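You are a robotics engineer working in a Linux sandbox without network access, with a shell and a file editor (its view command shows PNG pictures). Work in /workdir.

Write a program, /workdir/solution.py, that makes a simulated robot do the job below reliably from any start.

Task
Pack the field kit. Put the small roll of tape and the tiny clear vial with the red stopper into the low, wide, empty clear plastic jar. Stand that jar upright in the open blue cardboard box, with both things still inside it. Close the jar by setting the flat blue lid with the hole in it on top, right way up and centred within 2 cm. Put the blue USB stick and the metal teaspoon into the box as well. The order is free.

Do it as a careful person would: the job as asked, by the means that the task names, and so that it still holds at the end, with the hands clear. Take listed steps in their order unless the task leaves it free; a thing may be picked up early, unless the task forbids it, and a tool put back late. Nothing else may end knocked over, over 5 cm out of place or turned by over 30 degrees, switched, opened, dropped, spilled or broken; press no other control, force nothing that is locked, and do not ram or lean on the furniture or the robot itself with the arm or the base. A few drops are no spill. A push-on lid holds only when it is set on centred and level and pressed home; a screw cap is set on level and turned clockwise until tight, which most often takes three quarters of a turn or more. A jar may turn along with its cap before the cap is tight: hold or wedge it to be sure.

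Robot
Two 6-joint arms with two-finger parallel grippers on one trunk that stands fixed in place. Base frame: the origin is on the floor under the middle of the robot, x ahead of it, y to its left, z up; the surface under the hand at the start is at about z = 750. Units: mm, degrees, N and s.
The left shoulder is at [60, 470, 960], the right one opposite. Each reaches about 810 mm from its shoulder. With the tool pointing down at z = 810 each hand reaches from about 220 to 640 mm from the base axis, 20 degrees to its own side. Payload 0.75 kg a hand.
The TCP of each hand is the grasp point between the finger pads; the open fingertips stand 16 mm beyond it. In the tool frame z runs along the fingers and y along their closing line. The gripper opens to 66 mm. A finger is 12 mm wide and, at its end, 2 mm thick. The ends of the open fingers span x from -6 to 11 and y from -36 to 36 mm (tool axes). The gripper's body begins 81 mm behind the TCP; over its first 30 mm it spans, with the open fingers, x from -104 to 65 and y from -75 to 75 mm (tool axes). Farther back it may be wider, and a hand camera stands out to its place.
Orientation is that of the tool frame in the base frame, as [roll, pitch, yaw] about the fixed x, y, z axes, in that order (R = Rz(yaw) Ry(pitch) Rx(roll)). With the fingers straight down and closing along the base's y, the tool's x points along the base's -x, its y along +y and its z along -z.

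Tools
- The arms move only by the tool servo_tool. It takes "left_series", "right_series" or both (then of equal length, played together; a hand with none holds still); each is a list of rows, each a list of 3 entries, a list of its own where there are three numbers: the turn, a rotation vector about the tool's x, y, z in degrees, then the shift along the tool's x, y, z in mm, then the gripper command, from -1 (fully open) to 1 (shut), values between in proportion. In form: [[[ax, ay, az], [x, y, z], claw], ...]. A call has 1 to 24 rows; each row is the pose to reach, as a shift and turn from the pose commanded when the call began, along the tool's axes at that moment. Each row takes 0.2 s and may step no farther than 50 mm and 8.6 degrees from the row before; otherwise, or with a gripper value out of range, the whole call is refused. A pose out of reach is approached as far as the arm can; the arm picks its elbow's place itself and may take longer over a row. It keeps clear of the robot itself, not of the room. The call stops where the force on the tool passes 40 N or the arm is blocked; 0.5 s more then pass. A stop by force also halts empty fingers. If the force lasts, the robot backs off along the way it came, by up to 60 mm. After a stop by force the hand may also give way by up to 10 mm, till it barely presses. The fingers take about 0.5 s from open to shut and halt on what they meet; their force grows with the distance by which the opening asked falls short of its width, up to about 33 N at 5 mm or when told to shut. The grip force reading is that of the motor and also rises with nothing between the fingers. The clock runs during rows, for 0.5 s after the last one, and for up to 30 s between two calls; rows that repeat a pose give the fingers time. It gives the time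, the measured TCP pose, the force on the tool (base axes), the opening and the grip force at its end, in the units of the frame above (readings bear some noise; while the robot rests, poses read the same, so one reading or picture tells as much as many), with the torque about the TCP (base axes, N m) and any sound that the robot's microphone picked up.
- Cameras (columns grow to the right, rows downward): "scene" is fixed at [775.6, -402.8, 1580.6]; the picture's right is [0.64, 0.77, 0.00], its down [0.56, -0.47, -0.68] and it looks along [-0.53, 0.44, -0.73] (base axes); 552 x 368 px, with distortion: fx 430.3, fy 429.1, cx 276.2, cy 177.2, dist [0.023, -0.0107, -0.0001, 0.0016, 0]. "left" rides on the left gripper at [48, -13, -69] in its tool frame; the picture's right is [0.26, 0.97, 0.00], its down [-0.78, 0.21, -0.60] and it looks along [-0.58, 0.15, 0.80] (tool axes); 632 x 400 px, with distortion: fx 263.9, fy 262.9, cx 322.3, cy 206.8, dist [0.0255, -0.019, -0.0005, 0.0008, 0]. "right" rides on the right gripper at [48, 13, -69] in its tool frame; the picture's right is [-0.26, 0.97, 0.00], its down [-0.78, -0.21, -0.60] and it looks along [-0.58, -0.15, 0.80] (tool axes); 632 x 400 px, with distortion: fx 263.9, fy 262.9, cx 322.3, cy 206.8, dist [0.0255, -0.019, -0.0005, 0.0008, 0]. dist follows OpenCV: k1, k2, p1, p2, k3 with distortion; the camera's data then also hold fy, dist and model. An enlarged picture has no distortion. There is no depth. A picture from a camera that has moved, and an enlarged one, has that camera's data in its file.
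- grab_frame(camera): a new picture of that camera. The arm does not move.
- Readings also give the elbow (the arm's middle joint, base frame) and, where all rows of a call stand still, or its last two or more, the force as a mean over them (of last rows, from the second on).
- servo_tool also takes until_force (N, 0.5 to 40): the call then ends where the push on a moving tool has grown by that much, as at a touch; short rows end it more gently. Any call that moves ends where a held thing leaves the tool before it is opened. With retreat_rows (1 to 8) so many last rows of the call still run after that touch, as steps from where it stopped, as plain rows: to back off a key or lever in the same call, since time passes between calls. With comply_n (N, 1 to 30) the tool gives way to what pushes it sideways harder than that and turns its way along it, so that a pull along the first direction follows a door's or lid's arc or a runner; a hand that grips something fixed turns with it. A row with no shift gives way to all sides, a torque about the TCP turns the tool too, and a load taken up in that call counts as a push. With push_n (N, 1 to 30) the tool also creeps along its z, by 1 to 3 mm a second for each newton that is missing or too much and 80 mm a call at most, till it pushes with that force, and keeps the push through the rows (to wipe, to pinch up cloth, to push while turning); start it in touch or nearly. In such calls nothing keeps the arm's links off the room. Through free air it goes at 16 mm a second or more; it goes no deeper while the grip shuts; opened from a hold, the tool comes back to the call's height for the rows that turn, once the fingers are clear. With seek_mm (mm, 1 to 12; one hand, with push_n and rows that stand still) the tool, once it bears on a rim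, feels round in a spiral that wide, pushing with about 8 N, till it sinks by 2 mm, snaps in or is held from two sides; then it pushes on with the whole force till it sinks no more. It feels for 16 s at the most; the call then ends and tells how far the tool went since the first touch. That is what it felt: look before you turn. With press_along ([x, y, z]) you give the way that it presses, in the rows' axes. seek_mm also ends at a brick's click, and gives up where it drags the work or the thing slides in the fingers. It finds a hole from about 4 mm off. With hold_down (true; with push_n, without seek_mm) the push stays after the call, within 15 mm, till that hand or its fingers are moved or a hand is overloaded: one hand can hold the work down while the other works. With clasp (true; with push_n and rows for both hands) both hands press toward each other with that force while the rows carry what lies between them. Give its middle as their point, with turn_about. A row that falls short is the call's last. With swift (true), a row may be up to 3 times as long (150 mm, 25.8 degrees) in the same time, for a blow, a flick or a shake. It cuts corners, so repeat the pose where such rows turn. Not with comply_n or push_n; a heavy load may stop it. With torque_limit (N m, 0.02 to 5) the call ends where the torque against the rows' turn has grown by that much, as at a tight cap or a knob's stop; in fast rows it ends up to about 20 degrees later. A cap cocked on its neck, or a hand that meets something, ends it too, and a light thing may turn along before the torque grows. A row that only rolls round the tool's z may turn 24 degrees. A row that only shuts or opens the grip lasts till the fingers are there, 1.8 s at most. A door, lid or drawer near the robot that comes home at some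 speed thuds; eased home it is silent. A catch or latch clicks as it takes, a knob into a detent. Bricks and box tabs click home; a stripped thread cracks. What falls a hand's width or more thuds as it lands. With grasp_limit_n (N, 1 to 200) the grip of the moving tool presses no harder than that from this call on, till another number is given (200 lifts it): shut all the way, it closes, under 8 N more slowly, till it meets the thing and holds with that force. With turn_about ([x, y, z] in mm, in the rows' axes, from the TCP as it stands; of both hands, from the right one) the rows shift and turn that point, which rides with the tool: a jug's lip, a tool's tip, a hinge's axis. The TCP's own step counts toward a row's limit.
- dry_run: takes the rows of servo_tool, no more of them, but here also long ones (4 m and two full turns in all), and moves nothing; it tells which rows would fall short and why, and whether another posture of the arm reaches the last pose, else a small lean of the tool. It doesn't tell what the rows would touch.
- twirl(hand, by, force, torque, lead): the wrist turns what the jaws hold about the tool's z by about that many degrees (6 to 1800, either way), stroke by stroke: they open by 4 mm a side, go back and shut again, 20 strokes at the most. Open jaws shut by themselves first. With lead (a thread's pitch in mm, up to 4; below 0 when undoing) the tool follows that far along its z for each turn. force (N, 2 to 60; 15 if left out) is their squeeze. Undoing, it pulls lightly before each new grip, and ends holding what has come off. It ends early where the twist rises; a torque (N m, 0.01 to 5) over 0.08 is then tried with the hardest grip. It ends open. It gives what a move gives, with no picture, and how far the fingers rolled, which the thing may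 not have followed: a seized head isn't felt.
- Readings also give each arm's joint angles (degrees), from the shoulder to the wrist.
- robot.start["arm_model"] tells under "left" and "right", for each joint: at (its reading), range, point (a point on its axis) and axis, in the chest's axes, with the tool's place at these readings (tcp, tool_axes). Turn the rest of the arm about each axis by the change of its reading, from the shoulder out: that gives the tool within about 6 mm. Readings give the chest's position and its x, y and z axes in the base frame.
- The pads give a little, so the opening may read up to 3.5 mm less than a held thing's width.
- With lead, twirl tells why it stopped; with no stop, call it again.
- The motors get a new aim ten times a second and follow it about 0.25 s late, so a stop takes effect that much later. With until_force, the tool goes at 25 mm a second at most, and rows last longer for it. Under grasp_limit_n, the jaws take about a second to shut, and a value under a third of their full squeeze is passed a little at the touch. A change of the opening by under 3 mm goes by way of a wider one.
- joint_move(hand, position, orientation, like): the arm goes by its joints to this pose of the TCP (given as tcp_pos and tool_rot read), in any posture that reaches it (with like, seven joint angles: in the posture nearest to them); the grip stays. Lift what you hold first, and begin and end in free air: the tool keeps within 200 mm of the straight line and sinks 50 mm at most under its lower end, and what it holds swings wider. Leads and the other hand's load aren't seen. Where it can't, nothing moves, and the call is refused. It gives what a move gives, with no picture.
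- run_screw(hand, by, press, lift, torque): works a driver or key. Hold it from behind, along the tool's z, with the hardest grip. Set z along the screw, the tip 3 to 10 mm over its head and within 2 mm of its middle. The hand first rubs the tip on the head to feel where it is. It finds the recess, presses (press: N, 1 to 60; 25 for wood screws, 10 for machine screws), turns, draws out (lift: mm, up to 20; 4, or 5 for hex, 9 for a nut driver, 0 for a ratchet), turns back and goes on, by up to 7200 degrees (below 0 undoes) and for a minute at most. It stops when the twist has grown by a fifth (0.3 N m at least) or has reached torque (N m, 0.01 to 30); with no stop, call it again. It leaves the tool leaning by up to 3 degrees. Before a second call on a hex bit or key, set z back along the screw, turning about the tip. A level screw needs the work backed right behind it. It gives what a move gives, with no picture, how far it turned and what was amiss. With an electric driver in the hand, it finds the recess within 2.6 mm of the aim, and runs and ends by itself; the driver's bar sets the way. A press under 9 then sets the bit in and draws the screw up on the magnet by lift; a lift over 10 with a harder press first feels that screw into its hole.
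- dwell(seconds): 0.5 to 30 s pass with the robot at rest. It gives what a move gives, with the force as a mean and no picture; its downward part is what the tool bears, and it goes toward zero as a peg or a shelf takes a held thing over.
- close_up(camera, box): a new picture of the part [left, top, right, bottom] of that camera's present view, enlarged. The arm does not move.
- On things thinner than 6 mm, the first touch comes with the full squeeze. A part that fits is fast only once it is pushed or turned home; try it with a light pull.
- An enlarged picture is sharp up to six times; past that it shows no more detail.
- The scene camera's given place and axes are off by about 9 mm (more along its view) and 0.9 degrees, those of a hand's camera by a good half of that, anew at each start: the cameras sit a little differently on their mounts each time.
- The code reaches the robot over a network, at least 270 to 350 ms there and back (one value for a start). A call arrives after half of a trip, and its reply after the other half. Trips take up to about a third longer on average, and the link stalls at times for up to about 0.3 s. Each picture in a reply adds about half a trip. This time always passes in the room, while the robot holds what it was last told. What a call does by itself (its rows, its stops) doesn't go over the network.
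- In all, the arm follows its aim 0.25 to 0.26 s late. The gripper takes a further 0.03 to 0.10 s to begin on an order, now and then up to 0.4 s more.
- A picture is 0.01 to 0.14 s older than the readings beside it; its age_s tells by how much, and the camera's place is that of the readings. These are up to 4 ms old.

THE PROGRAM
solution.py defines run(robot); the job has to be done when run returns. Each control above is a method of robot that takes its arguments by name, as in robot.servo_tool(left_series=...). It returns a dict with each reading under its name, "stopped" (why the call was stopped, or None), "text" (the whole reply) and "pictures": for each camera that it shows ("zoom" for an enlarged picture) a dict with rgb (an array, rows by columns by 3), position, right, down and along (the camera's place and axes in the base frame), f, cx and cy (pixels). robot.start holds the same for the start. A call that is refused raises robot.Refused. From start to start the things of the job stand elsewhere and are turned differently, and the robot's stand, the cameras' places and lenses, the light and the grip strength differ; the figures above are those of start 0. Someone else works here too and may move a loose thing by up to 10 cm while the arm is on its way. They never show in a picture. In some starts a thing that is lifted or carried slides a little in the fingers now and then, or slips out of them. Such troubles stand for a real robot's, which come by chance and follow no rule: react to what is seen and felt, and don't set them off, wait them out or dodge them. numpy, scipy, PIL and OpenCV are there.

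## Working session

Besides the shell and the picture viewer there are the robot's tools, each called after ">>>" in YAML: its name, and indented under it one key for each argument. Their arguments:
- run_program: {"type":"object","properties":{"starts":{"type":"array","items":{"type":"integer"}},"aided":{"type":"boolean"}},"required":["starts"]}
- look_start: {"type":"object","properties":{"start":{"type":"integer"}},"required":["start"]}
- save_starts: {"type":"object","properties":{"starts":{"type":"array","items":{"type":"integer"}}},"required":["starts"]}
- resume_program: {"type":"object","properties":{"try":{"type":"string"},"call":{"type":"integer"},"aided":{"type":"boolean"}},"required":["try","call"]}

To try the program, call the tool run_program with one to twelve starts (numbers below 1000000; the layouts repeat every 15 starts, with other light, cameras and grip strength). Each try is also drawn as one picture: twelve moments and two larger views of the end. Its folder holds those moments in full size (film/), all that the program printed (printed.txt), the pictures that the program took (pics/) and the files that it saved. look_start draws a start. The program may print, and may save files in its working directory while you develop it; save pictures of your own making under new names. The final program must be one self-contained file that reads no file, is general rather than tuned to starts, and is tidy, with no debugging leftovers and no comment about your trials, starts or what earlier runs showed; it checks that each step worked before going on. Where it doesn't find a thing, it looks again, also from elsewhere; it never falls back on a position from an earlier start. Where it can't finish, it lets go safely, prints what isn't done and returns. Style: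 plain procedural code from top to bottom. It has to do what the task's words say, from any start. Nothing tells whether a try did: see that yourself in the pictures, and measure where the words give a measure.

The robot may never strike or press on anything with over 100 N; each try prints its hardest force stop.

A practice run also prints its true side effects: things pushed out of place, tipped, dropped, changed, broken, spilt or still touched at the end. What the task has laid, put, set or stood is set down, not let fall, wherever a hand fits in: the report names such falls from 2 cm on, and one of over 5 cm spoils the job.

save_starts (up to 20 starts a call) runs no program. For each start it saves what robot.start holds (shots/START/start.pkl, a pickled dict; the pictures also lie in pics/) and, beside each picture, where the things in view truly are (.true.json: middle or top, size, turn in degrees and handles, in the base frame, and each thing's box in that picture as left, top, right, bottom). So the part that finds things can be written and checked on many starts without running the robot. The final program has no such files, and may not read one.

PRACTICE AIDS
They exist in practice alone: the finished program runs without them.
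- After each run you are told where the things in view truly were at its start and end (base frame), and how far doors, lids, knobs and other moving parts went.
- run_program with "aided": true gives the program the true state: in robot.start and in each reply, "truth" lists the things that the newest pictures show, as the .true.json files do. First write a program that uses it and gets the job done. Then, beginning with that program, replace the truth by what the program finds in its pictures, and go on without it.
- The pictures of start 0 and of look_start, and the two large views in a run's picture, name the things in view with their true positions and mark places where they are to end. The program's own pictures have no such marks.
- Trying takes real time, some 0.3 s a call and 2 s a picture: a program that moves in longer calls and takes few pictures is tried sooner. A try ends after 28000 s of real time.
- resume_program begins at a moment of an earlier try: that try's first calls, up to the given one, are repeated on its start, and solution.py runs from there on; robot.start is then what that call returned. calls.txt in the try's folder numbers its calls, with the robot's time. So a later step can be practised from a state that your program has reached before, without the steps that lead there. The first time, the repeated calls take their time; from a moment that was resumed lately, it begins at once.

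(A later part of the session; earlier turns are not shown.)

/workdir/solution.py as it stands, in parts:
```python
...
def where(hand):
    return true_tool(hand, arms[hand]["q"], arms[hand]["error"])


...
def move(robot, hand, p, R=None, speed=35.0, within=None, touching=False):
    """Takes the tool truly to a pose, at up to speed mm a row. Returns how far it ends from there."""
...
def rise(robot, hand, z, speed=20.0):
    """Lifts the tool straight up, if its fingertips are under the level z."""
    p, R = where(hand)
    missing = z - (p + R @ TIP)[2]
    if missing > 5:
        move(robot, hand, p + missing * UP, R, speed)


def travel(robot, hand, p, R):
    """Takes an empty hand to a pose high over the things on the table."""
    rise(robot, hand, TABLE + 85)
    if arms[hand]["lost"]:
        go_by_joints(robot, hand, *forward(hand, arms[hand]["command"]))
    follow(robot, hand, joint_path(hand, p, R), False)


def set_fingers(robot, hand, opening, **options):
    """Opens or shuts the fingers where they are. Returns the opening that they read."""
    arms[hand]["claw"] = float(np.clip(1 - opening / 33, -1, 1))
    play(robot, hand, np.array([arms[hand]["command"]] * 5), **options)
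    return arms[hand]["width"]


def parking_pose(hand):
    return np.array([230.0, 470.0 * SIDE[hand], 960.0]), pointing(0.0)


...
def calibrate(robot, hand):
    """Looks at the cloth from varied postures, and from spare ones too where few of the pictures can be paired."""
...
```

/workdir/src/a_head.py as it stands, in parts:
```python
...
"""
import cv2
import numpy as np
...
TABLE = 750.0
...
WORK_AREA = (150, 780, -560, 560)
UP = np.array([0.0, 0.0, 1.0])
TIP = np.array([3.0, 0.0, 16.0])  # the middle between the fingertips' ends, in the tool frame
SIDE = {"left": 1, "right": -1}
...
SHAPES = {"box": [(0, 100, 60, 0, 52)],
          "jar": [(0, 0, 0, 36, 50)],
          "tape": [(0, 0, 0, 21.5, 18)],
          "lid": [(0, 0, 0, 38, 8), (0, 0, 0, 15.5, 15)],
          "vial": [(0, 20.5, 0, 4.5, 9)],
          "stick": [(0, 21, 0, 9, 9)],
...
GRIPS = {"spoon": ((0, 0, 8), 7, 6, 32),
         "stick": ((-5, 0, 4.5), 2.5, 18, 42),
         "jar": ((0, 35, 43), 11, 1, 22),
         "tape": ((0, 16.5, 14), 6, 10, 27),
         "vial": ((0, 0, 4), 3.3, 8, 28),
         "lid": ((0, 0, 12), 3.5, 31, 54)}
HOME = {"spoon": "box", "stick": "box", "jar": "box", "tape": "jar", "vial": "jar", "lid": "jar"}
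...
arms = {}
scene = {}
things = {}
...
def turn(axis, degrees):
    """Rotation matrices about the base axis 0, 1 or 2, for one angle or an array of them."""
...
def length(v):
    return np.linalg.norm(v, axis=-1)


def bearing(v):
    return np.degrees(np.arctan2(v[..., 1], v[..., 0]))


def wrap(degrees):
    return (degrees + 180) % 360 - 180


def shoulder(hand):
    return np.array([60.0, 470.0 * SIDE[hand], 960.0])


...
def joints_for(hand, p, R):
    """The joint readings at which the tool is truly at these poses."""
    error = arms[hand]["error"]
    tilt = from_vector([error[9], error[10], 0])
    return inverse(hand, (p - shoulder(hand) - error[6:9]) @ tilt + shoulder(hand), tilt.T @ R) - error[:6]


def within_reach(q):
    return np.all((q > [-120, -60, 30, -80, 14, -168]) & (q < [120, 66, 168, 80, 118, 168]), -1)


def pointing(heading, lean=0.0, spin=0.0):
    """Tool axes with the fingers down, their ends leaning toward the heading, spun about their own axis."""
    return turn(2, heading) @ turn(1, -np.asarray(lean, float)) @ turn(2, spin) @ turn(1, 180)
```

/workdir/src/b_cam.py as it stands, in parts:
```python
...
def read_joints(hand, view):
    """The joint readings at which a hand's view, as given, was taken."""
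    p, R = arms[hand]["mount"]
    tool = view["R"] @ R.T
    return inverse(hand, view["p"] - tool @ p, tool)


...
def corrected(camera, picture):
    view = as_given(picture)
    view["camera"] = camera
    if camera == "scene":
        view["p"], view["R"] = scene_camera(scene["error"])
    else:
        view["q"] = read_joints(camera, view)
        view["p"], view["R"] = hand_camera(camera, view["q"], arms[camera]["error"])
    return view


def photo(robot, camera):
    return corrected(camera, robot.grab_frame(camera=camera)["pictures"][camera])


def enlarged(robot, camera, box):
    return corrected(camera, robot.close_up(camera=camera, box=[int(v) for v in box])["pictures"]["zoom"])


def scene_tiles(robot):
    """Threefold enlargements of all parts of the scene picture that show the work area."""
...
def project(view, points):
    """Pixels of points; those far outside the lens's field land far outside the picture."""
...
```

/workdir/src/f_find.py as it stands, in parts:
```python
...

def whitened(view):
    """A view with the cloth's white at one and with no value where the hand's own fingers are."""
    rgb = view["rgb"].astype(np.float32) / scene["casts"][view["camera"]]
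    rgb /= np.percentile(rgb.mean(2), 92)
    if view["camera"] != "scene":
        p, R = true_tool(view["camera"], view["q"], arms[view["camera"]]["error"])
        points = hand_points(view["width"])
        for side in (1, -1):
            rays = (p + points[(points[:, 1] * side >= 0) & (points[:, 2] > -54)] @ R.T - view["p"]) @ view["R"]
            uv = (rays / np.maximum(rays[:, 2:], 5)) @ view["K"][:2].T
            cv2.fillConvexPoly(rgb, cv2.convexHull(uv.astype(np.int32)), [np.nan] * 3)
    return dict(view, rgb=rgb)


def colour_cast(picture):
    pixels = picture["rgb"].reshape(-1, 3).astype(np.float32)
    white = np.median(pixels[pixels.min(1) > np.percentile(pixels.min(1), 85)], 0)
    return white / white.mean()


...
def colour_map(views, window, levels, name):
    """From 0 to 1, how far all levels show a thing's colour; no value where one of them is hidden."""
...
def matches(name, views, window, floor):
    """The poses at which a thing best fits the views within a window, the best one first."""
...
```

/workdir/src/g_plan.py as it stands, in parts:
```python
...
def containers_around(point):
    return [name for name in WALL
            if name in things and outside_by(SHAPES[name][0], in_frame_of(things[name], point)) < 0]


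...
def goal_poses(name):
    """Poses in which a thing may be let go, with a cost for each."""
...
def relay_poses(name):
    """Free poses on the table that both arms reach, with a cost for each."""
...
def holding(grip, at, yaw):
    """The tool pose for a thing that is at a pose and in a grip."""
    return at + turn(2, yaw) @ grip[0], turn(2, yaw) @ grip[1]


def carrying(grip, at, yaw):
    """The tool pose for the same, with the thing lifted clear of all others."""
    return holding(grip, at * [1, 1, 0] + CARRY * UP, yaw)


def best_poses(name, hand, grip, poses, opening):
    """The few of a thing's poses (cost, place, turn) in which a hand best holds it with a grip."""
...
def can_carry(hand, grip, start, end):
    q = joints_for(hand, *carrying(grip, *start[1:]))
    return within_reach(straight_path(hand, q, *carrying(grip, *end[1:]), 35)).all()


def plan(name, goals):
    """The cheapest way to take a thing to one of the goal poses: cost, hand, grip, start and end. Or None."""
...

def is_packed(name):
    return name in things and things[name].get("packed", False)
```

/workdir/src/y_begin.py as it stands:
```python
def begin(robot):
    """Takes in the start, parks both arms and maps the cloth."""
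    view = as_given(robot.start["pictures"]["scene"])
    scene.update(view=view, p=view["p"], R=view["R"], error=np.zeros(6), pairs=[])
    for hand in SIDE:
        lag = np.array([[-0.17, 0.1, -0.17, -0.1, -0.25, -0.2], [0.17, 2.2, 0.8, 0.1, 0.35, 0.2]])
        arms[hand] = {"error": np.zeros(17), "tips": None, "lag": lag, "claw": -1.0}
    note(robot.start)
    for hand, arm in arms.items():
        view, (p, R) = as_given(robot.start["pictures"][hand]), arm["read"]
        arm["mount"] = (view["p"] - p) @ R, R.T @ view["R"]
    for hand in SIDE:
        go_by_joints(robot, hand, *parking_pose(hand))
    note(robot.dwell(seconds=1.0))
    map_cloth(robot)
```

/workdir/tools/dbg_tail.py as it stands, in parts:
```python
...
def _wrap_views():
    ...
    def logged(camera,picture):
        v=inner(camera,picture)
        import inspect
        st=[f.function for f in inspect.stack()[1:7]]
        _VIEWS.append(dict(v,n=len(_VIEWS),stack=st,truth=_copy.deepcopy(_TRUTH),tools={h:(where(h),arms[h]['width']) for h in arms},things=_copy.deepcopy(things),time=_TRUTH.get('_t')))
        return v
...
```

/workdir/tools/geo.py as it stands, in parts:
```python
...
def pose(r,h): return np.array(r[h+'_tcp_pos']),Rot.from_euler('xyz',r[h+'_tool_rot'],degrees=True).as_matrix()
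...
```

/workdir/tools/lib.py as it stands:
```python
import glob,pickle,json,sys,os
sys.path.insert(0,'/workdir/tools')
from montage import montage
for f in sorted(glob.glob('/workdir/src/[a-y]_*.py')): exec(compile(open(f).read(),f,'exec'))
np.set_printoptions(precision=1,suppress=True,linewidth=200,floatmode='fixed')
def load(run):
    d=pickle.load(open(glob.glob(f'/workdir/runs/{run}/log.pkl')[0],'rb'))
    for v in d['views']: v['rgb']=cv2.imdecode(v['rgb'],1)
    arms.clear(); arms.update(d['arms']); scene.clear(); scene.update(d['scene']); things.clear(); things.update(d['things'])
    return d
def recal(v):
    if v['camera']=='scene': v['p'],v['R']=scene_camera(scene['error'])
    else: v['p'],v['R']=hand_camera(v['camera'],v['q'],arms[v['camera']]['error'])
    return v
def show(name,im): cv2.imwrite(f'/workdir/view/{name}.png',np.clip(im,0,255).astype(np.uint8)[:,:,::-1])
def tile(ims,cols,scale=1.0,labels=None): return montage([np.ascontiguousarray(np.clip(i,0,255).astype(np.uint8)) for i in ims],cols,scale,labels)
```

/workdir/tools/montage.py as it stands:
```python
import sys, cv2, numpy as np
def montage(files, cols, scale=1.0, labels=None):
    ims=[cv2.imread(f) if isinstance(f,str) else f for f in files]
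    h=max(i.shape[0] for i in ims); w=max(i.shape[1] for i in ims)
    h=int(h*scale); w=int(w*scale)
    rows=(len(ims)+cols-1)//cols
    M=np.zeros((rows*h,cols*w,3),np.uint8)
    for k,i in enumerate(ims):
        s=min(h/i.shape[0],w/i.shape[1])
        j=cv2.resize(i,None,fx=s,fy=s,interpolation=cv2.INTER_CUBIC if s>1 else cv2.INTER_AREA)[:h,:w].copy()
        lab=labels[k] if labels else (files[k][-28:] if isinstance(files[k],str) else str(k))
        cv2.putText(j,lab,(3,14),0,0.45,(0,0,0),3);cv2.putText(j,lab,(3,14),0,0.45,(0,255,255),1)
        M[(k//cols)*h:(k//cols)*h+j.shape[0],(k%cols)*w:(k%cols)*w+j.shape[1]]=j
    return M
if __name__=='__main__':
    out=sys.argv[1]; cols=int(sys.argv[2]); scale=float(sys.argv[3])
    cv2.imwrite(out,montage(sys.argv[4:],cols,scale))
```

```bash
cd /workdir && python3 - <<'EOF'
import re
def sub(f,a,b):
    s=open(f).read(); assert a in s,(f,a); open(f,'w').write(s.replace(a,b))
sub('src/b_cam.py','''        view["q"] = read_joints(camera, view)
''','''        view["q"], view["width"] = read_joints(camera, view), arms[camera]["width"]
''')
sub('src/y_begin.py','''    scene.update(view=view, p=view["p"], R=view["R"], error=np.zeros(6), pairs=[])
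''','''    scene.update(view=view, p=view["p"], R=view["R"], error=np.zeros(6), pairs=[])
    scene["casts"] = {camera: colour_cast(picture) for camera, picture in robot.start["pictures"].items()}
''')
sub('src/y_begin.py','"claw": -1.0}','"claw": -1.0, "held": None}')
sub('src/g_plan.py','''def is_packed(name):
    return name in things and things[name].get("packed", False)
''','''def is_packed(name):
    return name in things and things[name].get("packed", False)
''')
sub('src/f_find.py','def whitened(view):','def whitened(view, masked=True):')
sub('src/f_find.py','''    if view["camera"] != "scene":
        p, R = true_tool''','''    if masked and view["camera"] != "scene":
        p, R = true_tool''')
EOF
git -C /workdir status >/dev/null 2>&1 || echo nogit
mkdir -p old && cp src/h_steps.py old/h_steps_draft.py
cat > src/h_look.py <<'EOF'
# ---------------------------------------------------------------- keeping track of the things

LEAST_SCORE = {"box": 0.5, "jar": 0.47, "tape": 0.56, "lid": 0.6, "stick": 0.55, "vial": 0.62, "spoon": 0.52}
refuted = []  # the names and places of things that a closer look did not show there


def square(point, half):
    return point[0] - half, point[0] + half, point[1] - half, point[1] + half


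def floors(name, views, point):
    """The levels on which a thing may stand at a point: in or on the jar, in the box, on the mat or on the cloth."""
    inside = containers_around(point) if name != "box" else []
    if "jar" in inside and HOME[name] == "jar":
        return things["jar"]["at"][2] + np.array({"lid": [45, 49], "tape": [3, 11], "vial": [3, 11, 21]}[name])
    if "box" in inside:
        return [TABLE + 2]
    mat = np.nan_to_num(colour_map(views, square(point, 30), [TABLE], "mat"))
    return [TABLE + 3 * (name != "box" and mat.mean() > 0.3)]


def best_of(name, found):
    good = [match for match in found if match["score"] > LEAST_SCORE[name]]
    return max(good, key=lambda match: match["score"], default=None)


def sighted(name, views, point, reach, levels=None):
    """The best match of a thing within reach of a point, or None."""
    window = square(point, reach + 35 + max(abs(part[0]) + np.hypot(*part[1:3]) + part[3] for part in SHAPES[name]))
    levels = floors(name, views, point) if levels is None else levels
    found = [match for floor in levels for match in matches(name, views, window, floor)]
    return best_of(name, [match for match in found if length((match["at"] - point)[:2]) < reach])


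def sighted_anywhere(name, views, window):
    """The best match of a thing in a window, with less trust in places that have been refuted. Or None."""
    rough = [match["at"] for match in matches(name, views, window, TABLE + 1)[:3]]
    found = [sighted(name, views, point, 15) for point in rough]
    if HOME.get(name) == "jar" and "jar" in things:
        found.append(sighted(name, views, things["jar"]["at"], 30))
    found = [match for match in found if match]
    for match in found:
        match["score"] -= 0.15 * sum(other == name and length(at - match["at"]) < 20 for other, at in refuted)
    return best_of(name, found)


def record(name, match):
    """Keeps a thing's new pose. What lies in a box that has been moved has gone with it."""
    if name == "box" and name in things:
        box = things["box"]
        swing = wrap(2 * (match["yaw"] - box["yaw"])) / 2
        if length(match["at"] - box["at"]) < 5 and abs(swing) < 3:
            return
        for other, thing in things.items():
            if other != "box" and "box" in containers_around(thing["at"]):
                thing.update(at=match["at"] + turn(2, swing) @ (thing["at"] - box["at"]), yaw=thing["yaw"] + swing)
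    things.setdefault(name, {}).update(at=match["at"], yaw=match["yaw"])


def forget(name):
    refuted.append((name, things.pop(name)["at"]))


def park(robot, hand):
    if length(where(hand)[0] - parking_pose(hand)[0]) > 60:
        travel(robot, hand, *parking_pose(hand))


def survey(robot, names):
    """Looks for things all over the table with the scene camera, the arms out of its way."""
    for hand in SIDE:
        park(robot, hand)
    views = [whitened(view) for view in scene_tiles(robot)]
    return {name: sighted_anywhere(name, views, WORK_AREA + np.array([-30, 0, 0, 0])) for name in names}


def viewpoint(point, R, distance):
    """Where the TCP goes for a point to show between the fingers, at a distance or farther, clear of all things."""
    p = point - R @ [-25, 0, distance]
    return p + R[:, 2] * max(0, TABLE + 85 - (p + R @ TIP)[2]) / R[2, 2]


def views_of(robot, point, distance, spins):
    """Yields one view of a point after another, each with the wrist spun differently, from a hand that reaches."""
    for spin in spins:
        for lean in (0, 15, -15, 30, 45):
            poses = {hand: pointing(bearing(point - shoulder(hand)), lean, spin * SIDE[hand]) for hand in SIDE}
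            hands = [hand for hand, R in poses.items() if within_reach(joints_for(hand, viewpoint(point, R, distance), R))]
            if hands:
                hand = min(hands, key=lambda hand: length(point - shoulder(hand)))
                make_way(robot, hand)
                travel(robot, hand, viewpoint(point, poses[hand], distance), poses[hand])
                yield [whitened(photo(robot, hand))]
                break


def make_way(robot, hand):
    park(robot, "left" if hand == "right" else "right")


def search(robot, name):
    """Looks for a thing with the scene camera, then with the hands from all over the table, till a match is sure."""
    best = survey(robot, [name])[name]
    points = [at for other, at in refuted if other == name][-1:] + [thing["at"] for thing in (best, things.get("box")) if thing]
    points += [np.array([x, y, TABLE]) for y in (350, 175, 0, -175, -350) for x in (280, 440, 600)]
    for point in points:
        if best and best["score"] > LEAST_SCORE[name] + 0.1:
            break
        for views in views_of(robot, point, 130, [0]):
            best = best_of(name, [match for match in (best, sighted_anywhere(name, views, square(point, 200))) if match])
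    if best:
        record(name, best)
    return best is not None


def check_box(robot):
    """Follows the box with the scene camera. False if it isn't seen."""
    height, width = scene["view"]["rgb"].shape[:2]
    half = np.array([width, height]) / 5
    middle = np.clip(project(scene["view"], things["box"]["at"] + 25 * UP), half, [width, height] - half)
    match = sighted("box", [whitened(enlarged(robot, "scene", np.r_[middle - half, middle + half]))], things["box"]["at"], 130)
    if match:
        record("box", match)
    return match is not None


EOF
cat > src/i_steps.py <<'EOF'
# ---------------------------------------------------------------- picking up and setting down

def is_round(name):
    return SHAPES[name][0][1] == 0


def held_pose(hand):
    """The place and turn of the thing in a hand."""
    (p, R), grip = where(hand), arms[hand]["held"]["grip"]
    spin = R @ grip[1].T
    yaw = np.degrees(np.arctan2(spin[1, 0] - spin[0, 1], spin[0, 0] + spin[1, 1]))
    return p - spin @ grip[0], yaw


def grip_on(hand, at, yaw):
    """The tool's present pose in the frame of a thing."""
    p, R = where(hand)
    return turn(2, -yaw) @ (p - at), turn(2, -yaw) @ R


def still_holds(hand):
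    return arms[hand]["width"] > max(1.0, 0.5 * GRIPS[arms[hand]["held"]["name"]][2])


def lower(robot, hand, p, R):
    """Goes straight down to a pose in stages, taking fresh aim at each. False if something is in the way."""
    height = where(hand)[0][2] - p[2]
    move(robot, hand, p + height * UP, R, within=1.5)
    for stage in (50, 30, 10):
        if height > stage + 8 and move(robot, hand, p + stage * UP, R, speed=12, within=1.0 if stage == 10 else 3) > 6:
            return False
    return move(robot, hand, p, R, speed=5, touching=True) < 8


def has_moved(name, at, yaw):
    return length(things[name]["at"] - at) > 12 or not is_round(name) and abs(wrap(things[name]["yaw"] - yaw)) > 15


def look_again(robot, hand, name, reach):
    """Measures a thing anew with a hand's camera. False if it isn't seen near its place."""
    match = sighted(name, [whitened(photo(robot, hand))], things[name]["at"], reach)
    if match:
        record(name, match)
    return match is not None


def pick_up(robot, name, hand, grip, yaw):
    """Looks at a thing, grips it and lifts it. False if it isn't in the hand after that."""
    at, R = things[name]["at"], holding(grip, things[name]["at"], yaw)[1]
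    p = viewpoint(at, R, 100)
    make_way(robot, hand)
    travel(robot, hand, p if within_reach(joints_for(hand, p, R)) else carrying(grip, at, yaw)[0], R)
    if not look_again(robot, hand, name, 30):
        forget(name)
        return False
    if has_moved(name, at, yaw):
        return False
    at, yaw = things[name]["at"], yaw if is_round(name) else things[name]["yaw"]
    move(robot, hand, *carrying(grip, at, yaw))
    set_fingers(robot, hand, GRIPS[name][3] + 0, grasp_limit_n=20)
    p, R = holding(grip, at, yaw)
    near = lower(robot, hand, p + (GRIPS[name][1] + 18) * UP, R)
    probe(robot, hand, name, "near")
    down = near and lower(robot, hand, p, R)
    if down:
        arms[hand]["held"] = {"name": name, "grip": grip}
        set_fingers(robot, hand, 0)
    if down and still_holds(hand) and arms[hand]["width"] < GRIPS[name][2] + 6:
        things[name]["packed"] = False
        move(robot, hand, *carrying(grip, at, yaw), speed=15)
        return True
    arms[hand]["held"] = None
    set_fingers(robot, hand, GRIPS[name][3])
    rise(robot, hand, TABLE + 85, speed=12)
    set_fingers(robot, hand, 66)
    return False


def check_grip(robot, hand):
    """Corrects the grip by where the hand's camera shows the thing, in case it has slid."""
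    name, (at, yaw) = arms[hand]["held"]["name"], held_pose(hand)
    match = sighted(name, [whitened(photo(robot, hand), masked=name != "vial")], at, 20, at[2] + np.array([-4, 0, 4]))
    if match and (is_round(name) or abs(wrap(match["yaw"] - yaw)) < 15):
        arms[hand]["held"]["grip"] = grip_on(hand, match["at"], yaw)


def check_jar(robot, hand, R):
    """Measures the jar from beside it, so that what the hand holds doesn't hide it. False if it isn't seen."""
    grip = arms[hand]["held"]["grip"]
    offset = -(grip[0] @ grip[1])[1]
    for side in (-np.sign(offset), np.sign(offset)) if abs(offset) > 8 else (SIDE[hand], -SIDE[hand]):
        p = things["jar"]["at"] + 50 * UP - R @ [12, 100 * side, 100]
        if within_reach(joints_for(hand, p, R)):
            move(robot, hand, p, R, speed=25)
            if still_holds(hand) and look_again(robot, hand, "jar", 30):
                return True
    return False


def best_end(hand, goals):
    """The place and turn among the goals to which the hand best takes what it holds, or None."""
    name, grip = arms[hand]["held"]["name"], arms[hand]["held"]["grip"]
    ends = best_poses(name, hand, grip, goals, GRIPS[name][2] + 4)
    return next((end[1:] for end in ends if end[0] < 150 and can_carry(hand, grip, (0, *held_pose(hand)), end)), None)


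def let_go(robot, hand):
    """Opens the fingers no wider than needed and draws them up and away."""
    name, (at, yaw) = arms[hand]["held"]["name"], held_pose(hand)
    things.setdefault(name, {}).update(at=at, yaw=yaw)
    arms[hand]["held"] = None
    set_fingers(robot, hand, arms[hand]["width"] + (12 if name in ("jar", "lid") else 6))
    rise(robot, hand, max(TABLE + 85, at[2] + 45), speed=12)
    set_fingers(robot, hand, 66)


def set_down(robot, hand, end):
    """Lowers the held thing to a pose and lets it go there. If something is in the way, lifts it again."""
    grip = arms[hand]["held"]["grip"]
    if lower(robot, hand, *holding(grip, *end)) and still_holds(hand):
        let_go(robot, hand)
        return True
    move(robot, hand, *carrying(grip, *end), speed=12)
    return False


def take_home(robot, hand):
    """Carries the held thing to its container, following that if it is moved. True once the thing is set down."""
    name = arms[hand]["held"]["name"]
    for _ in range(4):
        end = best_end(hand, goal_poses(name))
        if end is None or not still_holds(hand):
            return False
        if HOME[name] == "jar" and not check_jar(robot, hand, holding(arms[hand]["held"]["grip"], *end)[1]):
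            if check_box(robot) and length(things["jar"]["at"] - end[0]) > 30:
                continue
            return False
        end = best_end(hand, goal_poses(name)) or end
        move(robot, hand, *carrying(arms[hand]["held"]["grip"], *end), speed=25)
        box = things["box"]["at"]
        if not (check_box(robot) and still_holds(hand)):
            return False
        check_grip(robot, hand)
        if length(things["box"]["at"] - box) < 5 and set_down(robot, hand, end):
            return True
    return False


def put_aside(robot, hand):
    """Sets the held thing down on a free spot of the table."""
    name = arms[hand]["held"]["name"]
    for _ in range(3):
        end = best_end(hand, relay_poses(name))
        if end is None or not still_holds(hand):
            break
        move(robot, hand, *carrying(arms[hand]["held"]["grip"], *end), speed=25)
        if still_holds(hand) and set_down(robot, hand, end):
            return
    if still_holds(hand):
        at, yaw = held_pose(hand)
        lower(robot, hand, *holding(arms[hand]["held"]["grip"], at * [1, 1, 0] + TABLE * UP, yaw))
    let_go(robot, hand)


def is_home(name):
    if name == "lid":
        return length((things["lid"]["at"] - things["jar"]["at"])[:2]) < 10 and things["lid"]["at"][2] > TABLE + 40
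    return HOME[name] in containers_around(things[name]["at"])


def check_packed(robot, hand, name):
    """Looks at a thing that has been set down, from other sides too if need be, and notes whether it is home."""
    point, R = things[name]["at"], where(hand)[1]
    p = viewpoint(point, R, 110)
    if within_reach(joints_for(hand, p, R)):
        move(robot, hand, p, R)
    for views in itertools.chain([[whitened(photo(robot, hand))]], views_of(robot, point, 110, [0, 90, -90])):
        jar = name in ("tape", "vial") and sighted("jar", views, things["jar"]["at"], 20)
        match = sighted(name, views, point, 30)
        if jar:
            record("jar", jar)
        if match:
            record(name, match)
            things[name]["packed"] = is_home(name)
            return
    forget(name)


def pack(robot, name):
    """One attempt to get a thing into its container, by way of the table if no one hand can do it."""
    if not all(other in things or search(robot, other) for other in ("box", HOME[name], name)):
        return
    option = plan(name, goal_poses(name))
    direct = option is not None and option[0] < 90
    option = option if direct else plan(name, relay_poses(name))
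    if option is None:
        forget(name)
        return
    _, hand, grip, start, _ = option
    if not pick_up(robot, name, hand, grip, start[2]):
        return
    if direct and take_home(robot, hand):
        check_packed(robot, hand, name)
    elif still_holds(hand):
        put_aside(robot, hand)
    else:
        let_go(robot, hand)
        forget(name)


EOF
rm src/h_steps.py
cat > src/z_run.py <<'EOF'

def next_thing(attempts):
    """The first thing that is still to be packed and can be, or None."""
    waiting = [name for name in HOME if not is_packed(name)]
    return next((name for name in waiting if attempts[name] < 8 and (name != "lid" or waiting == ["lid"])), None)


def run(robot):
    begin(robot)
    for hand in SIDE:
        calibrate(robot, hand)
        park(robot, hand)
    for name, match in survey(robot, SHAPES).items():
        if match:
            record(name, match)
    attempts = dict.fromkeys(HOME, 0)
    while name := next_thing(attempts):
        attempts[name] += 1
        pack(robot, name)
    for hand in SIDE:
        park(robot, hand)
    missing = [name for name in HOME if not is_packed(name)]
    print("Not packed: " + ", ".join(missing) if missing else "The kit is packed.")
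EOF
sed -i 's/^import cv2$/import itertools\n\nimport cv2/' src/a_head.py
cat > tools/trace.py <<'EOF'

# ---- tracing (development only)
def probe(robot,hand,name,tag):
    v=whitened(photo(robot,hand)); _VIEWS[-1]['tag']=(name,tag,None)
    at=things[name]['at']; ms=[m for m in matches(name,[v],square(at,110),at[2]) if length(m['at']-at)<15]
    _say('probe',tag,'%.2f %s'%(ms[0]['score'],(ms[0]['at']-at)[:2]) if ms else '-')
_DEPTH=[0]
def _say(*a): print(' '*_DEPTH[0]+' '.join(str(x) for x in a))
def _fmt(x):
    if isinstance(x,dict) and 'score' in x: return '%.2f %s y%.0f'%(x['score'],x['at'],x['yaw'])
    if isinstance(x,dict): return ' '.join('%s:%s'%(k,_fmt(v)) for k,v in x.items())
    if isinstance(x,tuple) and len(x)==5: return 'cost %.0f %s lean %.0f %s -> %s'%(x[0],x[1],np.degrees(np.arcsin(-x[2][1][2,0])),x[3][1],x[4][1])
    if isinstance(x,tuple) and len(x)==2: return '%s y%.0f'%x
    return str(x)
def _trace(n,pre=False):
    f=globals()[n]
    def g(*a,**k):
        names=[x for x in a if isinstance(x,str)]
        import inspect
        quiet=n=='sighted' and inspect.stack()[1].function in('sighted_anywhere','<listcomp>')
        if pre: _say('>',n,*names,'call',_ROBOT[0].calls); _DEPTH[0]+=1
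        try: r=f(*a,**k)
        finally:
            if pre: _DEPTH[0]-=1
        extra=''
        if n=='sighted':
            if r: extra='d%s'%(r['at']-a[2])
            extra+=' v%s'%a[1][0].get('n','')
        if n in('lower','let_go','pick_up'):
            h=[x for x in names if x in SIDE][0]; extra='w%.1f'%arms[h]['width']
            if n=='lower': extra+=' miss%s'%(where(h)[0]-a[2])
        if not quiet and not(pre and r is None): _say(n,*names,'=',_fmt(r),extra)
        return r
    globals()[n]=g
for _n in ('sighted','sighted_anywhere','plan','lower','let_go','calibrate','forget','pick_up','take_home'): _trace(_n)
for _n in ('pack','search','put_aside'): _trace(_n,True)
EOF
sed -i 's/        _VIEWS.append(dict(v,n=len(_VIEWS)/        v["n"]=len(_VIEWS); _VIEWS.append(dict(v,call=_ROBOT[0].calls,n=len(_VIEWS)/' tools/dbg_tail.py
tools/build.sh dev tools/trace.py; python3 -m pyflakes solution.py 2>/dev/null | head
```

```text
nogit
1358 solution.py
```

>>> run_program:
  starts: [30,31]

```text
start 30: the program ran to its end; ended at 697 s after 277 calls; force stops 0; side effects: vial/cap was pushed out of place; vial/cap came off; picture: runs/007_start30/film.png
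truly, at the start (base frame, mm): tape roll middle [248.0, 276.0, 759.0], turned 101.0 degrees; collecting jar middle [615.0, 232.0, 778.0], turned -90.0 degrees; small vial middle [535.0, 196.0, 757.0], turned 0.0 degrees; kit box inside top [323.0, -43.0, 752.0], turned 174.0 degrees; jar lid middle [345.0, 117.0, 757.0], turned -82.0 degrees; usb stick middle [425.0, 70.0, 754.0], turned -107.0 degrees; open kit box middle [323.0, -43.0, 776.0], turned 174.0 degrees; teaspoon middle [282.0, -271.0, 757.0], turned -101.0 degrees; foam disc middle [583.0, 36.0, 767.0], turned 83.0 degrees; filter tube middle [598.0, 34.0, 769.0], turned 83.0 degrees; filter pad middle [593.0, 34.0, 764.0], turned 84.0 degrees; quartz sand sachet middle [591.0, 99.0, 759.0]; filter tube middle [649.0, 27.0, 769.0], turned 83.0 degrees; enamel dish middle [650.0, -53.0, 756.0], turned -90.0 degrees; vial stopper middle [535.0, 221.0, 758.0], turned 0.0 degrees; filter tube middle [663.0, 85.0, 769.0], turned -39.0 degrees
truly, at the end (base frame, mm): tape roll middle [270.0, -26.0, 765.0], turned 59.0 degrees; collecting jar middle [268.0, -32.0, 777.0], turned -30.0 degrees; small vial middle [274.0, -32.0, 778.0], turned 43.0 degrees; kit box inside top [323.0, -43.0, 752.0], turned 174.0 degrees; jar lid middle [269.0, -34.0, 807.0], turned -115.0 degrees; usb stick middle [328.0, -25.0, 756.0], turned -115.0 degrees; open kit box middle [323.0, -43.0, 776.0], turned 174.0 degrees; teaspoon middle [340.0, -57.0, 759.0], turned 17.0 degrees; sponge middle [555.0, -620.0, 766.0]; porcelain sand sachet middle [575.0, 310.0, 758.0]
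truly, parts that move: salt jar clasp turns from 0 (shut) to 155 (open) degrees: 155 at the start, 155 to 155 on the way, 155 at the end
0 [319.0 -43.5 750.0] y174 d[-0.1 -0.1  0.0] v40
 sighted jar = None  v41
 lower left = True w3.1 miss[ 0.6 -0.4  1.5]
 let_go left = None w65.7
 take_home left = True 
 sighted jar = 0.73 [268.5 -27.3 752.0] y0 d[-0.8 -1.0 -1.4] v42
> pack tape call 167
 plan tape = cost 37 left lean 0 [249.5 276.0 753.0] -> [270.5 -21.3 766.0] 
 sighted tape = 0.70 [246.2 277.0 750.0] y0 d[-3.2  1.0 -3.0] v43
 lower left = True w26.4 miss[ 1.0 -0.8  0.7]
 probe near 0.58 [0.0 0.0]
 lower left = True w26.4 miss[ 1.1 -0.2 -0.2]
 pick_up tape left = True w9.1
 sighted jar = 0.71 [268.8 -27.8 752.0] y0 d[ 0.2 -0.5  0.0] v45
 sighted box = 0.88 [319.0 -43.5 750.0] y174 d[-0.1 -0.1  0.0] v46
 sighted tape = None  v47
 lower left = True w9.1 miss[-0.4  0.0 -0.3]
 let_go left = None w66.1
 take_home left = True 
 sighted jar = 0.61 [265.5 -29.0 752.0] y0 d[-3.2 -1.2  0.0] v48
 sighted tape = 0.95 [270.9 -21.7 755.0] y0 d[  0.5   0.0 -10.8] v48
> pack vial call 199
 plan vial = cost 29 left lean 0 [533.0 199.0 753.0] -> [267.5 -27.0 772.0] 
 sighted vial = 1.01 [533.0 198.2 753.0] y90 d[ 0.0 -0.8  0.0] v49
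 lower left = True w27.9 miss[-0.7  0.8  0.0]
 probe near 1.03 [ 0.0 -0.2]
 lower left = True w27.9 miss[-1.7  0.9 -0.5]
 pick_up vial left = True w7.9
 sighted jar = 0.79 [265.3 -28.5 752.0] y0 d[-0.2  0.5  0.0] v51
 sighted box = 0.87 [319.0 -43.5 750.0] y174 d[-0.1 -0.1  0.0] v52
 sighted vial = 0.90 [269.2 -25.3 828.5] y139 d[0.2 1.0 4.0] v53
   !! 231 heard pop
 lower left = True w7.9 miss[-0.1 -1.3  5.0]
 let_go left = None w66.1
 take_home left = True 
 sighted jar = 0.67 [265.0 -31.0 752.0] y0 d[-0.2 -2.5  0.0] v54
 sighted vial = None  v54
 sighted jar = 0.78 [264.8 -30.3 752.0] y0 d[-0.2  0.8  0.0] v55
 sighted vial = 0.71 [258.7 -35.5 755.0] y159 d[ -8.5  -7.5 -22.0] v55
> pack lid call 240
 plan lid = cost 0 left lean 0 [343.5 117.2 750.0] -> [264.8 -30.3 801.0] 
 sighted lid = 0.98 [342.5 117.0 750.0] y0 d[-1.0 -0.2  0.0] v56
 lower left = True w54.0 miss[ 0.1 -0.7  1.1]
 probe near 0.98 [0.2 0.0]
 lower left = True w54.0 miss[-0.5 -0.1  0.3]
 pick_up lid left = True w31.3
 sighted jar = None  v58
 sighted jar = 0.68 [265.3 -32.0 752.0] y0 d[ 0.5 -1.8  0.0] v59
 sighted box = 0.83 [319.3 -43.7 750.0] y174 d[ 0.1 -0.4  0.0] v60
 sighted lid = 0.75 [264.3 -31.6 822.0] y0 d[-0.5  0.0  0.0] v61
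 lower left = True w31.3 miss[0.1 0.2 0.6]
 let_go left = None w66.1
 take_home left = True 
 sighted lid = 0.82 [266.3 -33.6 797.0] y0 d[ 1.0 -1.8 -4.6] v62
The kit is packed.

start 31: the program ran to its end; ended at 677 s after 274 calls; force stops 0; side effects: none; picture: runs/007_start31/film.png
truly, at the start (base frame, mm): tape roll middle [308.0, 304.0, 759.0], turned 21.0 degrees; collecting jar middle [615.0, 232.0, 778.0], turned -90.0 degrees; small vial middle [535.0, 196.0, 757.0], turned 0.0 degrees; kit box inside top [349.0, 42.0, 752.0], turned -177.0 degrees; jar lid middle [357.0, 197.0, 757.0], turned -67.0 degrees; usb stick middle [470.0, 233.0, 754.0], turned -18.0 degrees; open kit box middle [349.0, 42.0, 776.0], turned -177.0 degrees; teaspoon middle [395.0, -204.0, 757.0], turned -138.0 degrees; foam disc middle [583.0, 36.0, 767.0], turned 83.0 degrees; filter tube middle [598.0, 34.0, 769.0], turned 83.0 degrees; quartz sand sachet middle [591.0, 99.0, 759.0]; filter tube middle [649.0, 27.0, 769.0], turned 83.0 degrees; vial stopper middle [535.0, 221.0, 758.0], turned 0.0 degrees; enamel dish middle [650.0, -53.0, 756.0], turned -90.0 degrees; funnel middle [637.0, 148.0, 772.0], turned -90.0 degrees; filter tube middle [663.0, 85.0, 769.0], turned -39.0 degrees
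truly, at the end (base frame, mm): tape roll middle [292.0, 50.0, 765.0], turned -9.0 degrees; collecting jar middle [300.0, 54.0, 777.0], turned 151.0 degrees; small vial middle [293.0, 50.0, 778.0], turned 17.0 degrees; jar lid middle [300.0, 54.0, 804.0], turned -81.0 degrees; usb stick middle [408.0, 34.0, 756.0], turned 27.0 degrees; open kit box middle [349.0, 42.0, 776.0], turned -177.0 degrees; teaspoon middle [371.0, 45.0, 759.0], turned 39.0 degrees; sponge middle [555.0, -620.0, 766.0]; porcelain sand sachet middle [575.0, 310.0, 758.0]; vial stopper middle [286.0, 74.0, 779.0], turned 17.0 degrees
truly, parts that move: salt jar clasp turns from 0 (shut) to 155 (open) degrees: 155 at the start, 155 to 155 on the way, 155 at the end
 left = True w21.8 miss[-0.8  0.6 -1.5]
 pick_up jar left = True w2.2
 sighted box = 0.80 [350.3  45.0 750.0] y4 d[-0.1  0.1  0.0] v54
 sighted jar = 0.61 [299.7  53.3 827.3] y0 d[0.2 1.0 0.0] v55
 lower left = True w2.4 miss[-0.0  0.3 -0.2]
 let_go left = None w66.1
 take_home left = True 
 sighted jar = 0.91 [299.4  54.3 752.0] y0 d[1.8 0.2 0.2] v56
> pack tape call 185
 plan tape = cost 37 left lean 0 [307.0 307.8 750.0] -> [293.4  52.3 766.0] 
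 sighted tape = 0.77 [307.0 308.5 750.0] y0 d[0.0 0.8 0.0] v57
 lower left = True w26.9 miss[-0.4 -0.3  0.2]
 probe near 0.74 [ 0.2 -0.2]
 lower left = True w26.9 miss[ 0.4 -0.2 -0.0]
 pick_up tape left = True w9.9
 sighted jar = 0.80 [300.4  53.8 752.0] y0 d[ 1.0 -0.5  0.0] v59
 sighted box = 0.80 [350.3  45.0 750.0] y4 d[-0.1  0.1  0.0] v60
 sighted tape = 0.60 [295.3  50.1 819.6] y0 d[ 1.5 -1.5 -4.0] v61
 lower left = True w9.5 miss[ 0.1 -0.3  0.2]
 let_go left = None w65.7
 take_home left = True 
 sighted jar = 0.80 [303.9  60.0 752.0] y0 d[3.5 6.2 0.0] v62
 sighted tape = 0.93 [297.1  54.8 755.0] y0 d[  2.5   3.2 -11.2] v62
> pack vial call 214
 plan vial = cost 29 left lean 0 [536.8 204.0 753.0] -> [301.9  58.0 772.0] 
 sighted vial = 1.01 [535.8 203.2 753.0] y90 d[-1.0 -0.8  0.0] v63
 lower left = True w28.0 miss[ 0.4  0.1 -0.4]
 probe near 1.03 [0.0 0.0]
 lower left = True w27.5 miss[0.0 0.2 1.2]
 pick_up vial left = True w7.8
 sighted jar = 0.77 [304.2  60.3 752.0] y0 d[0.2 0.2 0.0] v65
 sighted box = 0.81 [350.5  45.0 750.0] y4 d[0.1 0.1 0.0] v66
 sighted vial = 0.90 [300.3  58.9 822.5] y113 d[ 2.2  0.2 -4.0] v67
 lower left = True w7.8 miss[-0.2  0.1  0.3]
 let_go left = None w65.8
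 take_home left = True 
 sighted jar = 0.78 [301.2  57.0 752.0] y0 d[-3.0 -3.2  0.0] v68
 sighted vial = 1.00 [296.3  52.6 763.0] y107 d[-1.8 -5.8 -9.3] v68
> pack lid call 246
 plan lid = cost 0 left lean 0 [356.2 201.2 750.0] -> [301.2  57.0 801.0] 
 sighted lid = 0.99 [357.5 201.0 750.0] y0 d[ 1.2 -0.2  0.0] v69
 lower left = True w53.6 miss[-0.1 -0.1  0.7]
 probe near 0.97 [0.0 0.5]
 lower left = True w53.6 miss[ 0.5 -0.5  1.1]
 pick_up lid left = True w31.6
 sighted jar = 0.54 [301.9  58.3 752.0] y0 d[0.8 1.2 0.0] v71
 sighted box = 0.80 [350.5  45.0 750.0] y4 d[0.1 0.1 0.0] v72
 sighted lid = 0.79 [300.5  60.4 824.4] y0 d[-0.5  1.0  0.0] v73
 lower left = True w31.2 miss[-0.7 -1.1  1.8]
 let_go left = None w66.0
 take_home left = True 
 sighted lid = 0.97 [301.0  57.0 797.0] y0 d[-0.2  0.0 -5.7] v74
The kit is packed.
```

```bash
cd /workdir && head -60 runs/007_start30/printed.txt; sed -n 222,240p runs/007_start30/calls.txt | cut -c1-220; cd tools; cat > v.py <<'EOF'
from lib import *
d=load(sys.argv[1]); ns=[int(x) for x in sys.argv[2].split(',')]
show('a',tile([d['views'][n]['rgb'] for n in ns],min(3,len(ns)) if len(ns)!=4 else 2,float(sys.argv[3]) if len(sys.argv)>3 else 0.85,['%d %s call %d'%(n,d['views'][n]['camera'],d['views'][n]['call']) for n in ns]))
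EOF
python3 v.py 007_start30 48,51,53,54,55,62
python3 - <<'EOF'
import pickle,re
d=pickle.load(open('/workdir/runs/007_start30/log.pkl','rb'))
for i in range(224,234):
    t=d['log'][i][2]
    print(i+1,d['log'][i][0],' '.join(re.findall(r'left_(?:tcp_pos|force|grip_width|gripper_force): [^\n]*',t)), [l for l in t.split('\n') if 'pop' in l])
EOF
```

```text
calibrate left = True 
calibrate right = True 
sighted_anywhere box = 1.00 [319.1 -43.4 750.0] y174 
sighted_anywhere jar = 0.75 [613.8 230.8 753.0] y0 
sighted_anywhere tape = 0.92 [249.5 276.0 753.0] y0 
sighted_anywhere lid = 0.97 [343.5 117.2 750.0] y0 
sighted_anywhere vial = 1.03 [533.0 199.0 753.0] y90 
sighted_anywhere stick = 0.86 [423.2  70.5 750.0] y252 
sighted_anywhere spoon = 0.72 [ 277.8 -270.5  750.0] y260 
> pack spoon call 57
 plan spoon = cost 2 right lean 0 [ 277.8 -270.5  750.0] -> [339.0 -45.5 752.0] 
 sighted spoon = 0.72 [ 278.5 -271.0  750.0] y258 d[ 0.8 -0.5  0.0] v28
 lower right = True w31.6 miss[ 0.3 -0.2 -0.4]
 probe near 0.60 [-0.8  0.0]
 lower right = True w31.6 miss[-0.4 -1.6 -0.3]
 pick_up spoon right = True w5.4
 sighted box = 0.72 [319.3 -43.5 750.0] y174 d[ 0.1 -0.1  0.0] v30
 sighted spoon = None  v31
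 lower right = True w5.4 miss[0.2 0.6 0.2]
 let_go right = None w65.5
 take_home right = True 
 sighted spoon = 0.95 [333.6 -58.2 752.0] y17 d[-4.2 -1.2 -0.2] v32
> pack stick call 95
 plan stick = cost 12 left lean -5 [423.2  70.5 750.0] -> [325.1 -25.9 752.0] 
 sighted stick = 0.87 [423.0  70.0 750.0] y252 d[-0.2 -0.5  0.0] v33
 lower left = True w42.0 miss[-0.4  0.4 -1.9]
 probe near 0.88 [-0.2  0.5]
 lower left = True w42.0 miss[ 0.2 -0.9  0.7]
 pick_up stick left = True w17.1
 sighted box = 0.71 [319.3 -43.5 750.0] y174 d[ 0.1 -0.1  0.0] v35
 sighted stick = None  v36
 lower left = True w17.1 miss[0.2 1.3 0.4]
 let_go left = None w66.2
 take_home left = True 
 sighted stick = 0.85 [325.2 -24.8 752.0] y245 d[ 0.0 -0.2 -0.4] v37
> pack jar call 132
 plan jar = cost 18 left lean 0 [613.8 230.8 753.0] -> [268.7 -25.8 752.0] 
 sighted jar = 0.81 [613.2 229.8 753.0] y0 d[-0.5 -1.0  0.0] v38
 lower left = True w21.8 miss[ 0.4  0.5 -0.5]
 probe near 0.77 [0.2 0.2]
 lower left = True w21.8 miss[-0.7  1.0 -2.0]
 pick_up jar left = True w3.1
 sighted box = 0.90 [319.0 -43.5 750.0] y174 d[-0.1 -0.1  0.0] v40
 sighted jar = None  v41
 lower left = True w3.1 miss[ 0.6 -0.4  1.5]
 let_go left = None w65.7
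 take_home left = True 
 sighted jar = 0.73 [268.5 -27.3 752.0] y0 d[-0.8 -1.0 -1.4] v42
> pack tape call 167
 plan tape = cost 37 left lean 0 [249.5 276.0 753.0] -> [270.5 -21.3 766.0] 
 sighted tape = 0.70 [246.2 277.0 750.0] y0 d[-3.2  1.0 -3.0] v43
 lower left = True w26.4 miss[ 1.0 -0.8  0.7]
 probe near 0.58 [0.0 0.0]
 lower left = True w26.4 miss[ 1.1 -0.2 -0.2]
 pick_up tape left = True w9.1
 sighted jar = 0.71 [268.8 -27.8 752.0] y0 d[ 0.2 -0.5  0.0] v45
 sighted box = 0.88 [319.0 -43.5 750.0] y174 d[-0.1 -0.1  0.0] v46
 sighted tape = None  v47
 lower left = True w9.1 miss[-0.4  0.0 -0.3]
 let_go left = None w66.1
222 566.3 s grab_frame
223 572.2 s servo_tool
224 573.2 s servo_tool
225 573.6 s close_up
226 575.4 s grab_frame
227 578.0 s servo_tool
228 580.5 s servo_tool
229 582.5 s servo_tool
230 584.7 s servo_tool
231 586.9 s servo_tool
232 588.9 s servo_tool
233 592.2 s servo_tool
234 594.4 s servo_tool
235 596.7 s servo_tool
236 597.0 s grab_frame
237 603.2 s servo_tool
238 604.2 s servo_tool
239 609.6 s servo_tool
240 610.0 s grab_frame
225 close_up  []
226 grab_frame  []
227 servo_tool left_tcp_pos: [270.4, -29.5, 845.4] left_force: [1.6, -0.4, -0.9] left_grip_width: 7.9 left_gripper_force: 19.0 []
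228 servo_tool left_tcp_pos: [268.5, -28.1, 816.3] left_force: [-2.2, 4.0, -2.2] left_grip_width: 7.9 left_gripper_force: 18.8 []
229 servo_tool left_tcp_pos: [268.7, -28.5, 816.8] left_force: [-2.9, 8.2, -3.6] left_grip_width: 7.9 left_gripper_force: 18.5 []
230 servo_tool left_tcp_pos: [269.5, -29.9, 798.5] left_force: [-5.0, 11.6, -2.5] left_grip_width: 7.9 left_gripper_force: 19.1 []
231 servo_tool left_tcp_pos: [270.0, -31.4, 793.9] left_force: [-2.3, 5.2, 1.3] left_grip_width: 7.9 left_gripper_force: 18.9 ['heard: pop']
232 servo_tool left_tcp_pos: [270.0, -31.8, 794.2] left_force: [-4.2, 9.4, 1.2] left_grip_width: 14.0 left_gripper_force: 0.0 []
233 servo_tool left_tcp_pos: [270.2, -31.3, 854.4] left_force: [3.2, -6.4, -1.2] left_grip_width: 14.0 left_gripper_force: 0.0 []
234 servo_tool left_tcp_pos: [269.9, -31.4, 854.5] left_force: [3.1, -5.0, -0.7] left_grip_width: 66.1 left_gripper_force: 0.1 []
```

View /workdir/view/a.png

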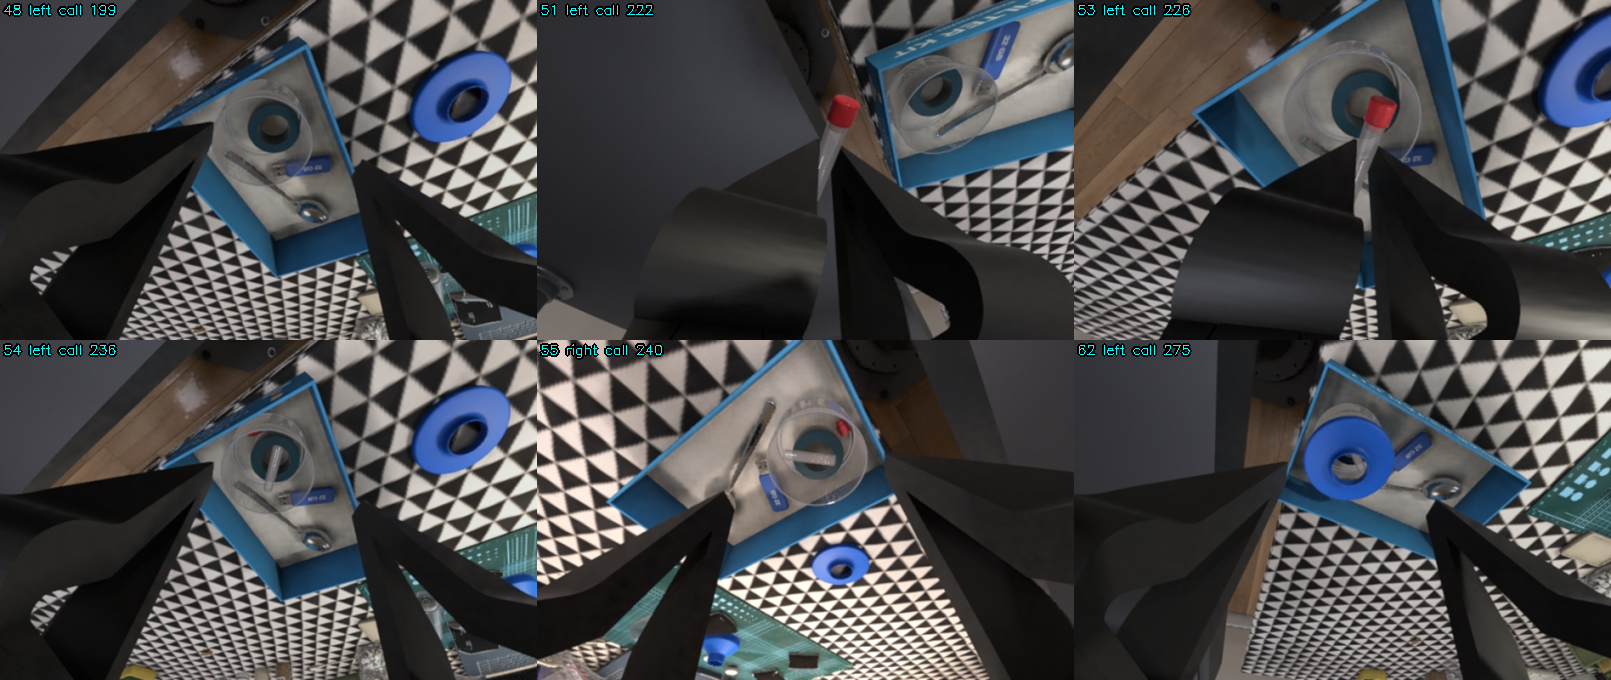

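```bash
cd /workdir/tools && cat > t21.py <<'EOF'
from lib import *
for run,ns in (('007_start30',(47,53)),('007_start31',(61,67))):
    d=load(run)
    for n in ns:
        v=d['views'][n]; things.clear(); things.update(v['things']); at=things['jar']['at']
        ms=matches('jar',[whitened(v)],square(at,100),at[2])
        print(run,n,['%.2f %s'%(m['score'],(m['at']-at)[:2]) for m in ms[:3]])
EOF
python3 t21.py; python3 v.py 007_start30 29,31,34,36,39,41,44,47,57
```

```text
007_start30 47 ['0.45 [-1.0  0.8]', '0.37 [-9.2  4.5]', '0.33 [-15.0  -6.5]']
007_start30 53 ['0.71 [ 1.0 -1.0]', '0.40 [-10.2  -3.8]', '0.39 [13.0  5.0]']
007_start31 61 ['0.61 [-1.2  1.0]', '0.53 [ 16.8 -23.2]', '0.37 [-9.5 -4.5]']
007_start31 67 ['0.72 [-0.5 -0.8]', '0.44 [ -9.8 -13.5]', '0.32 [52.0 11.5]']
```

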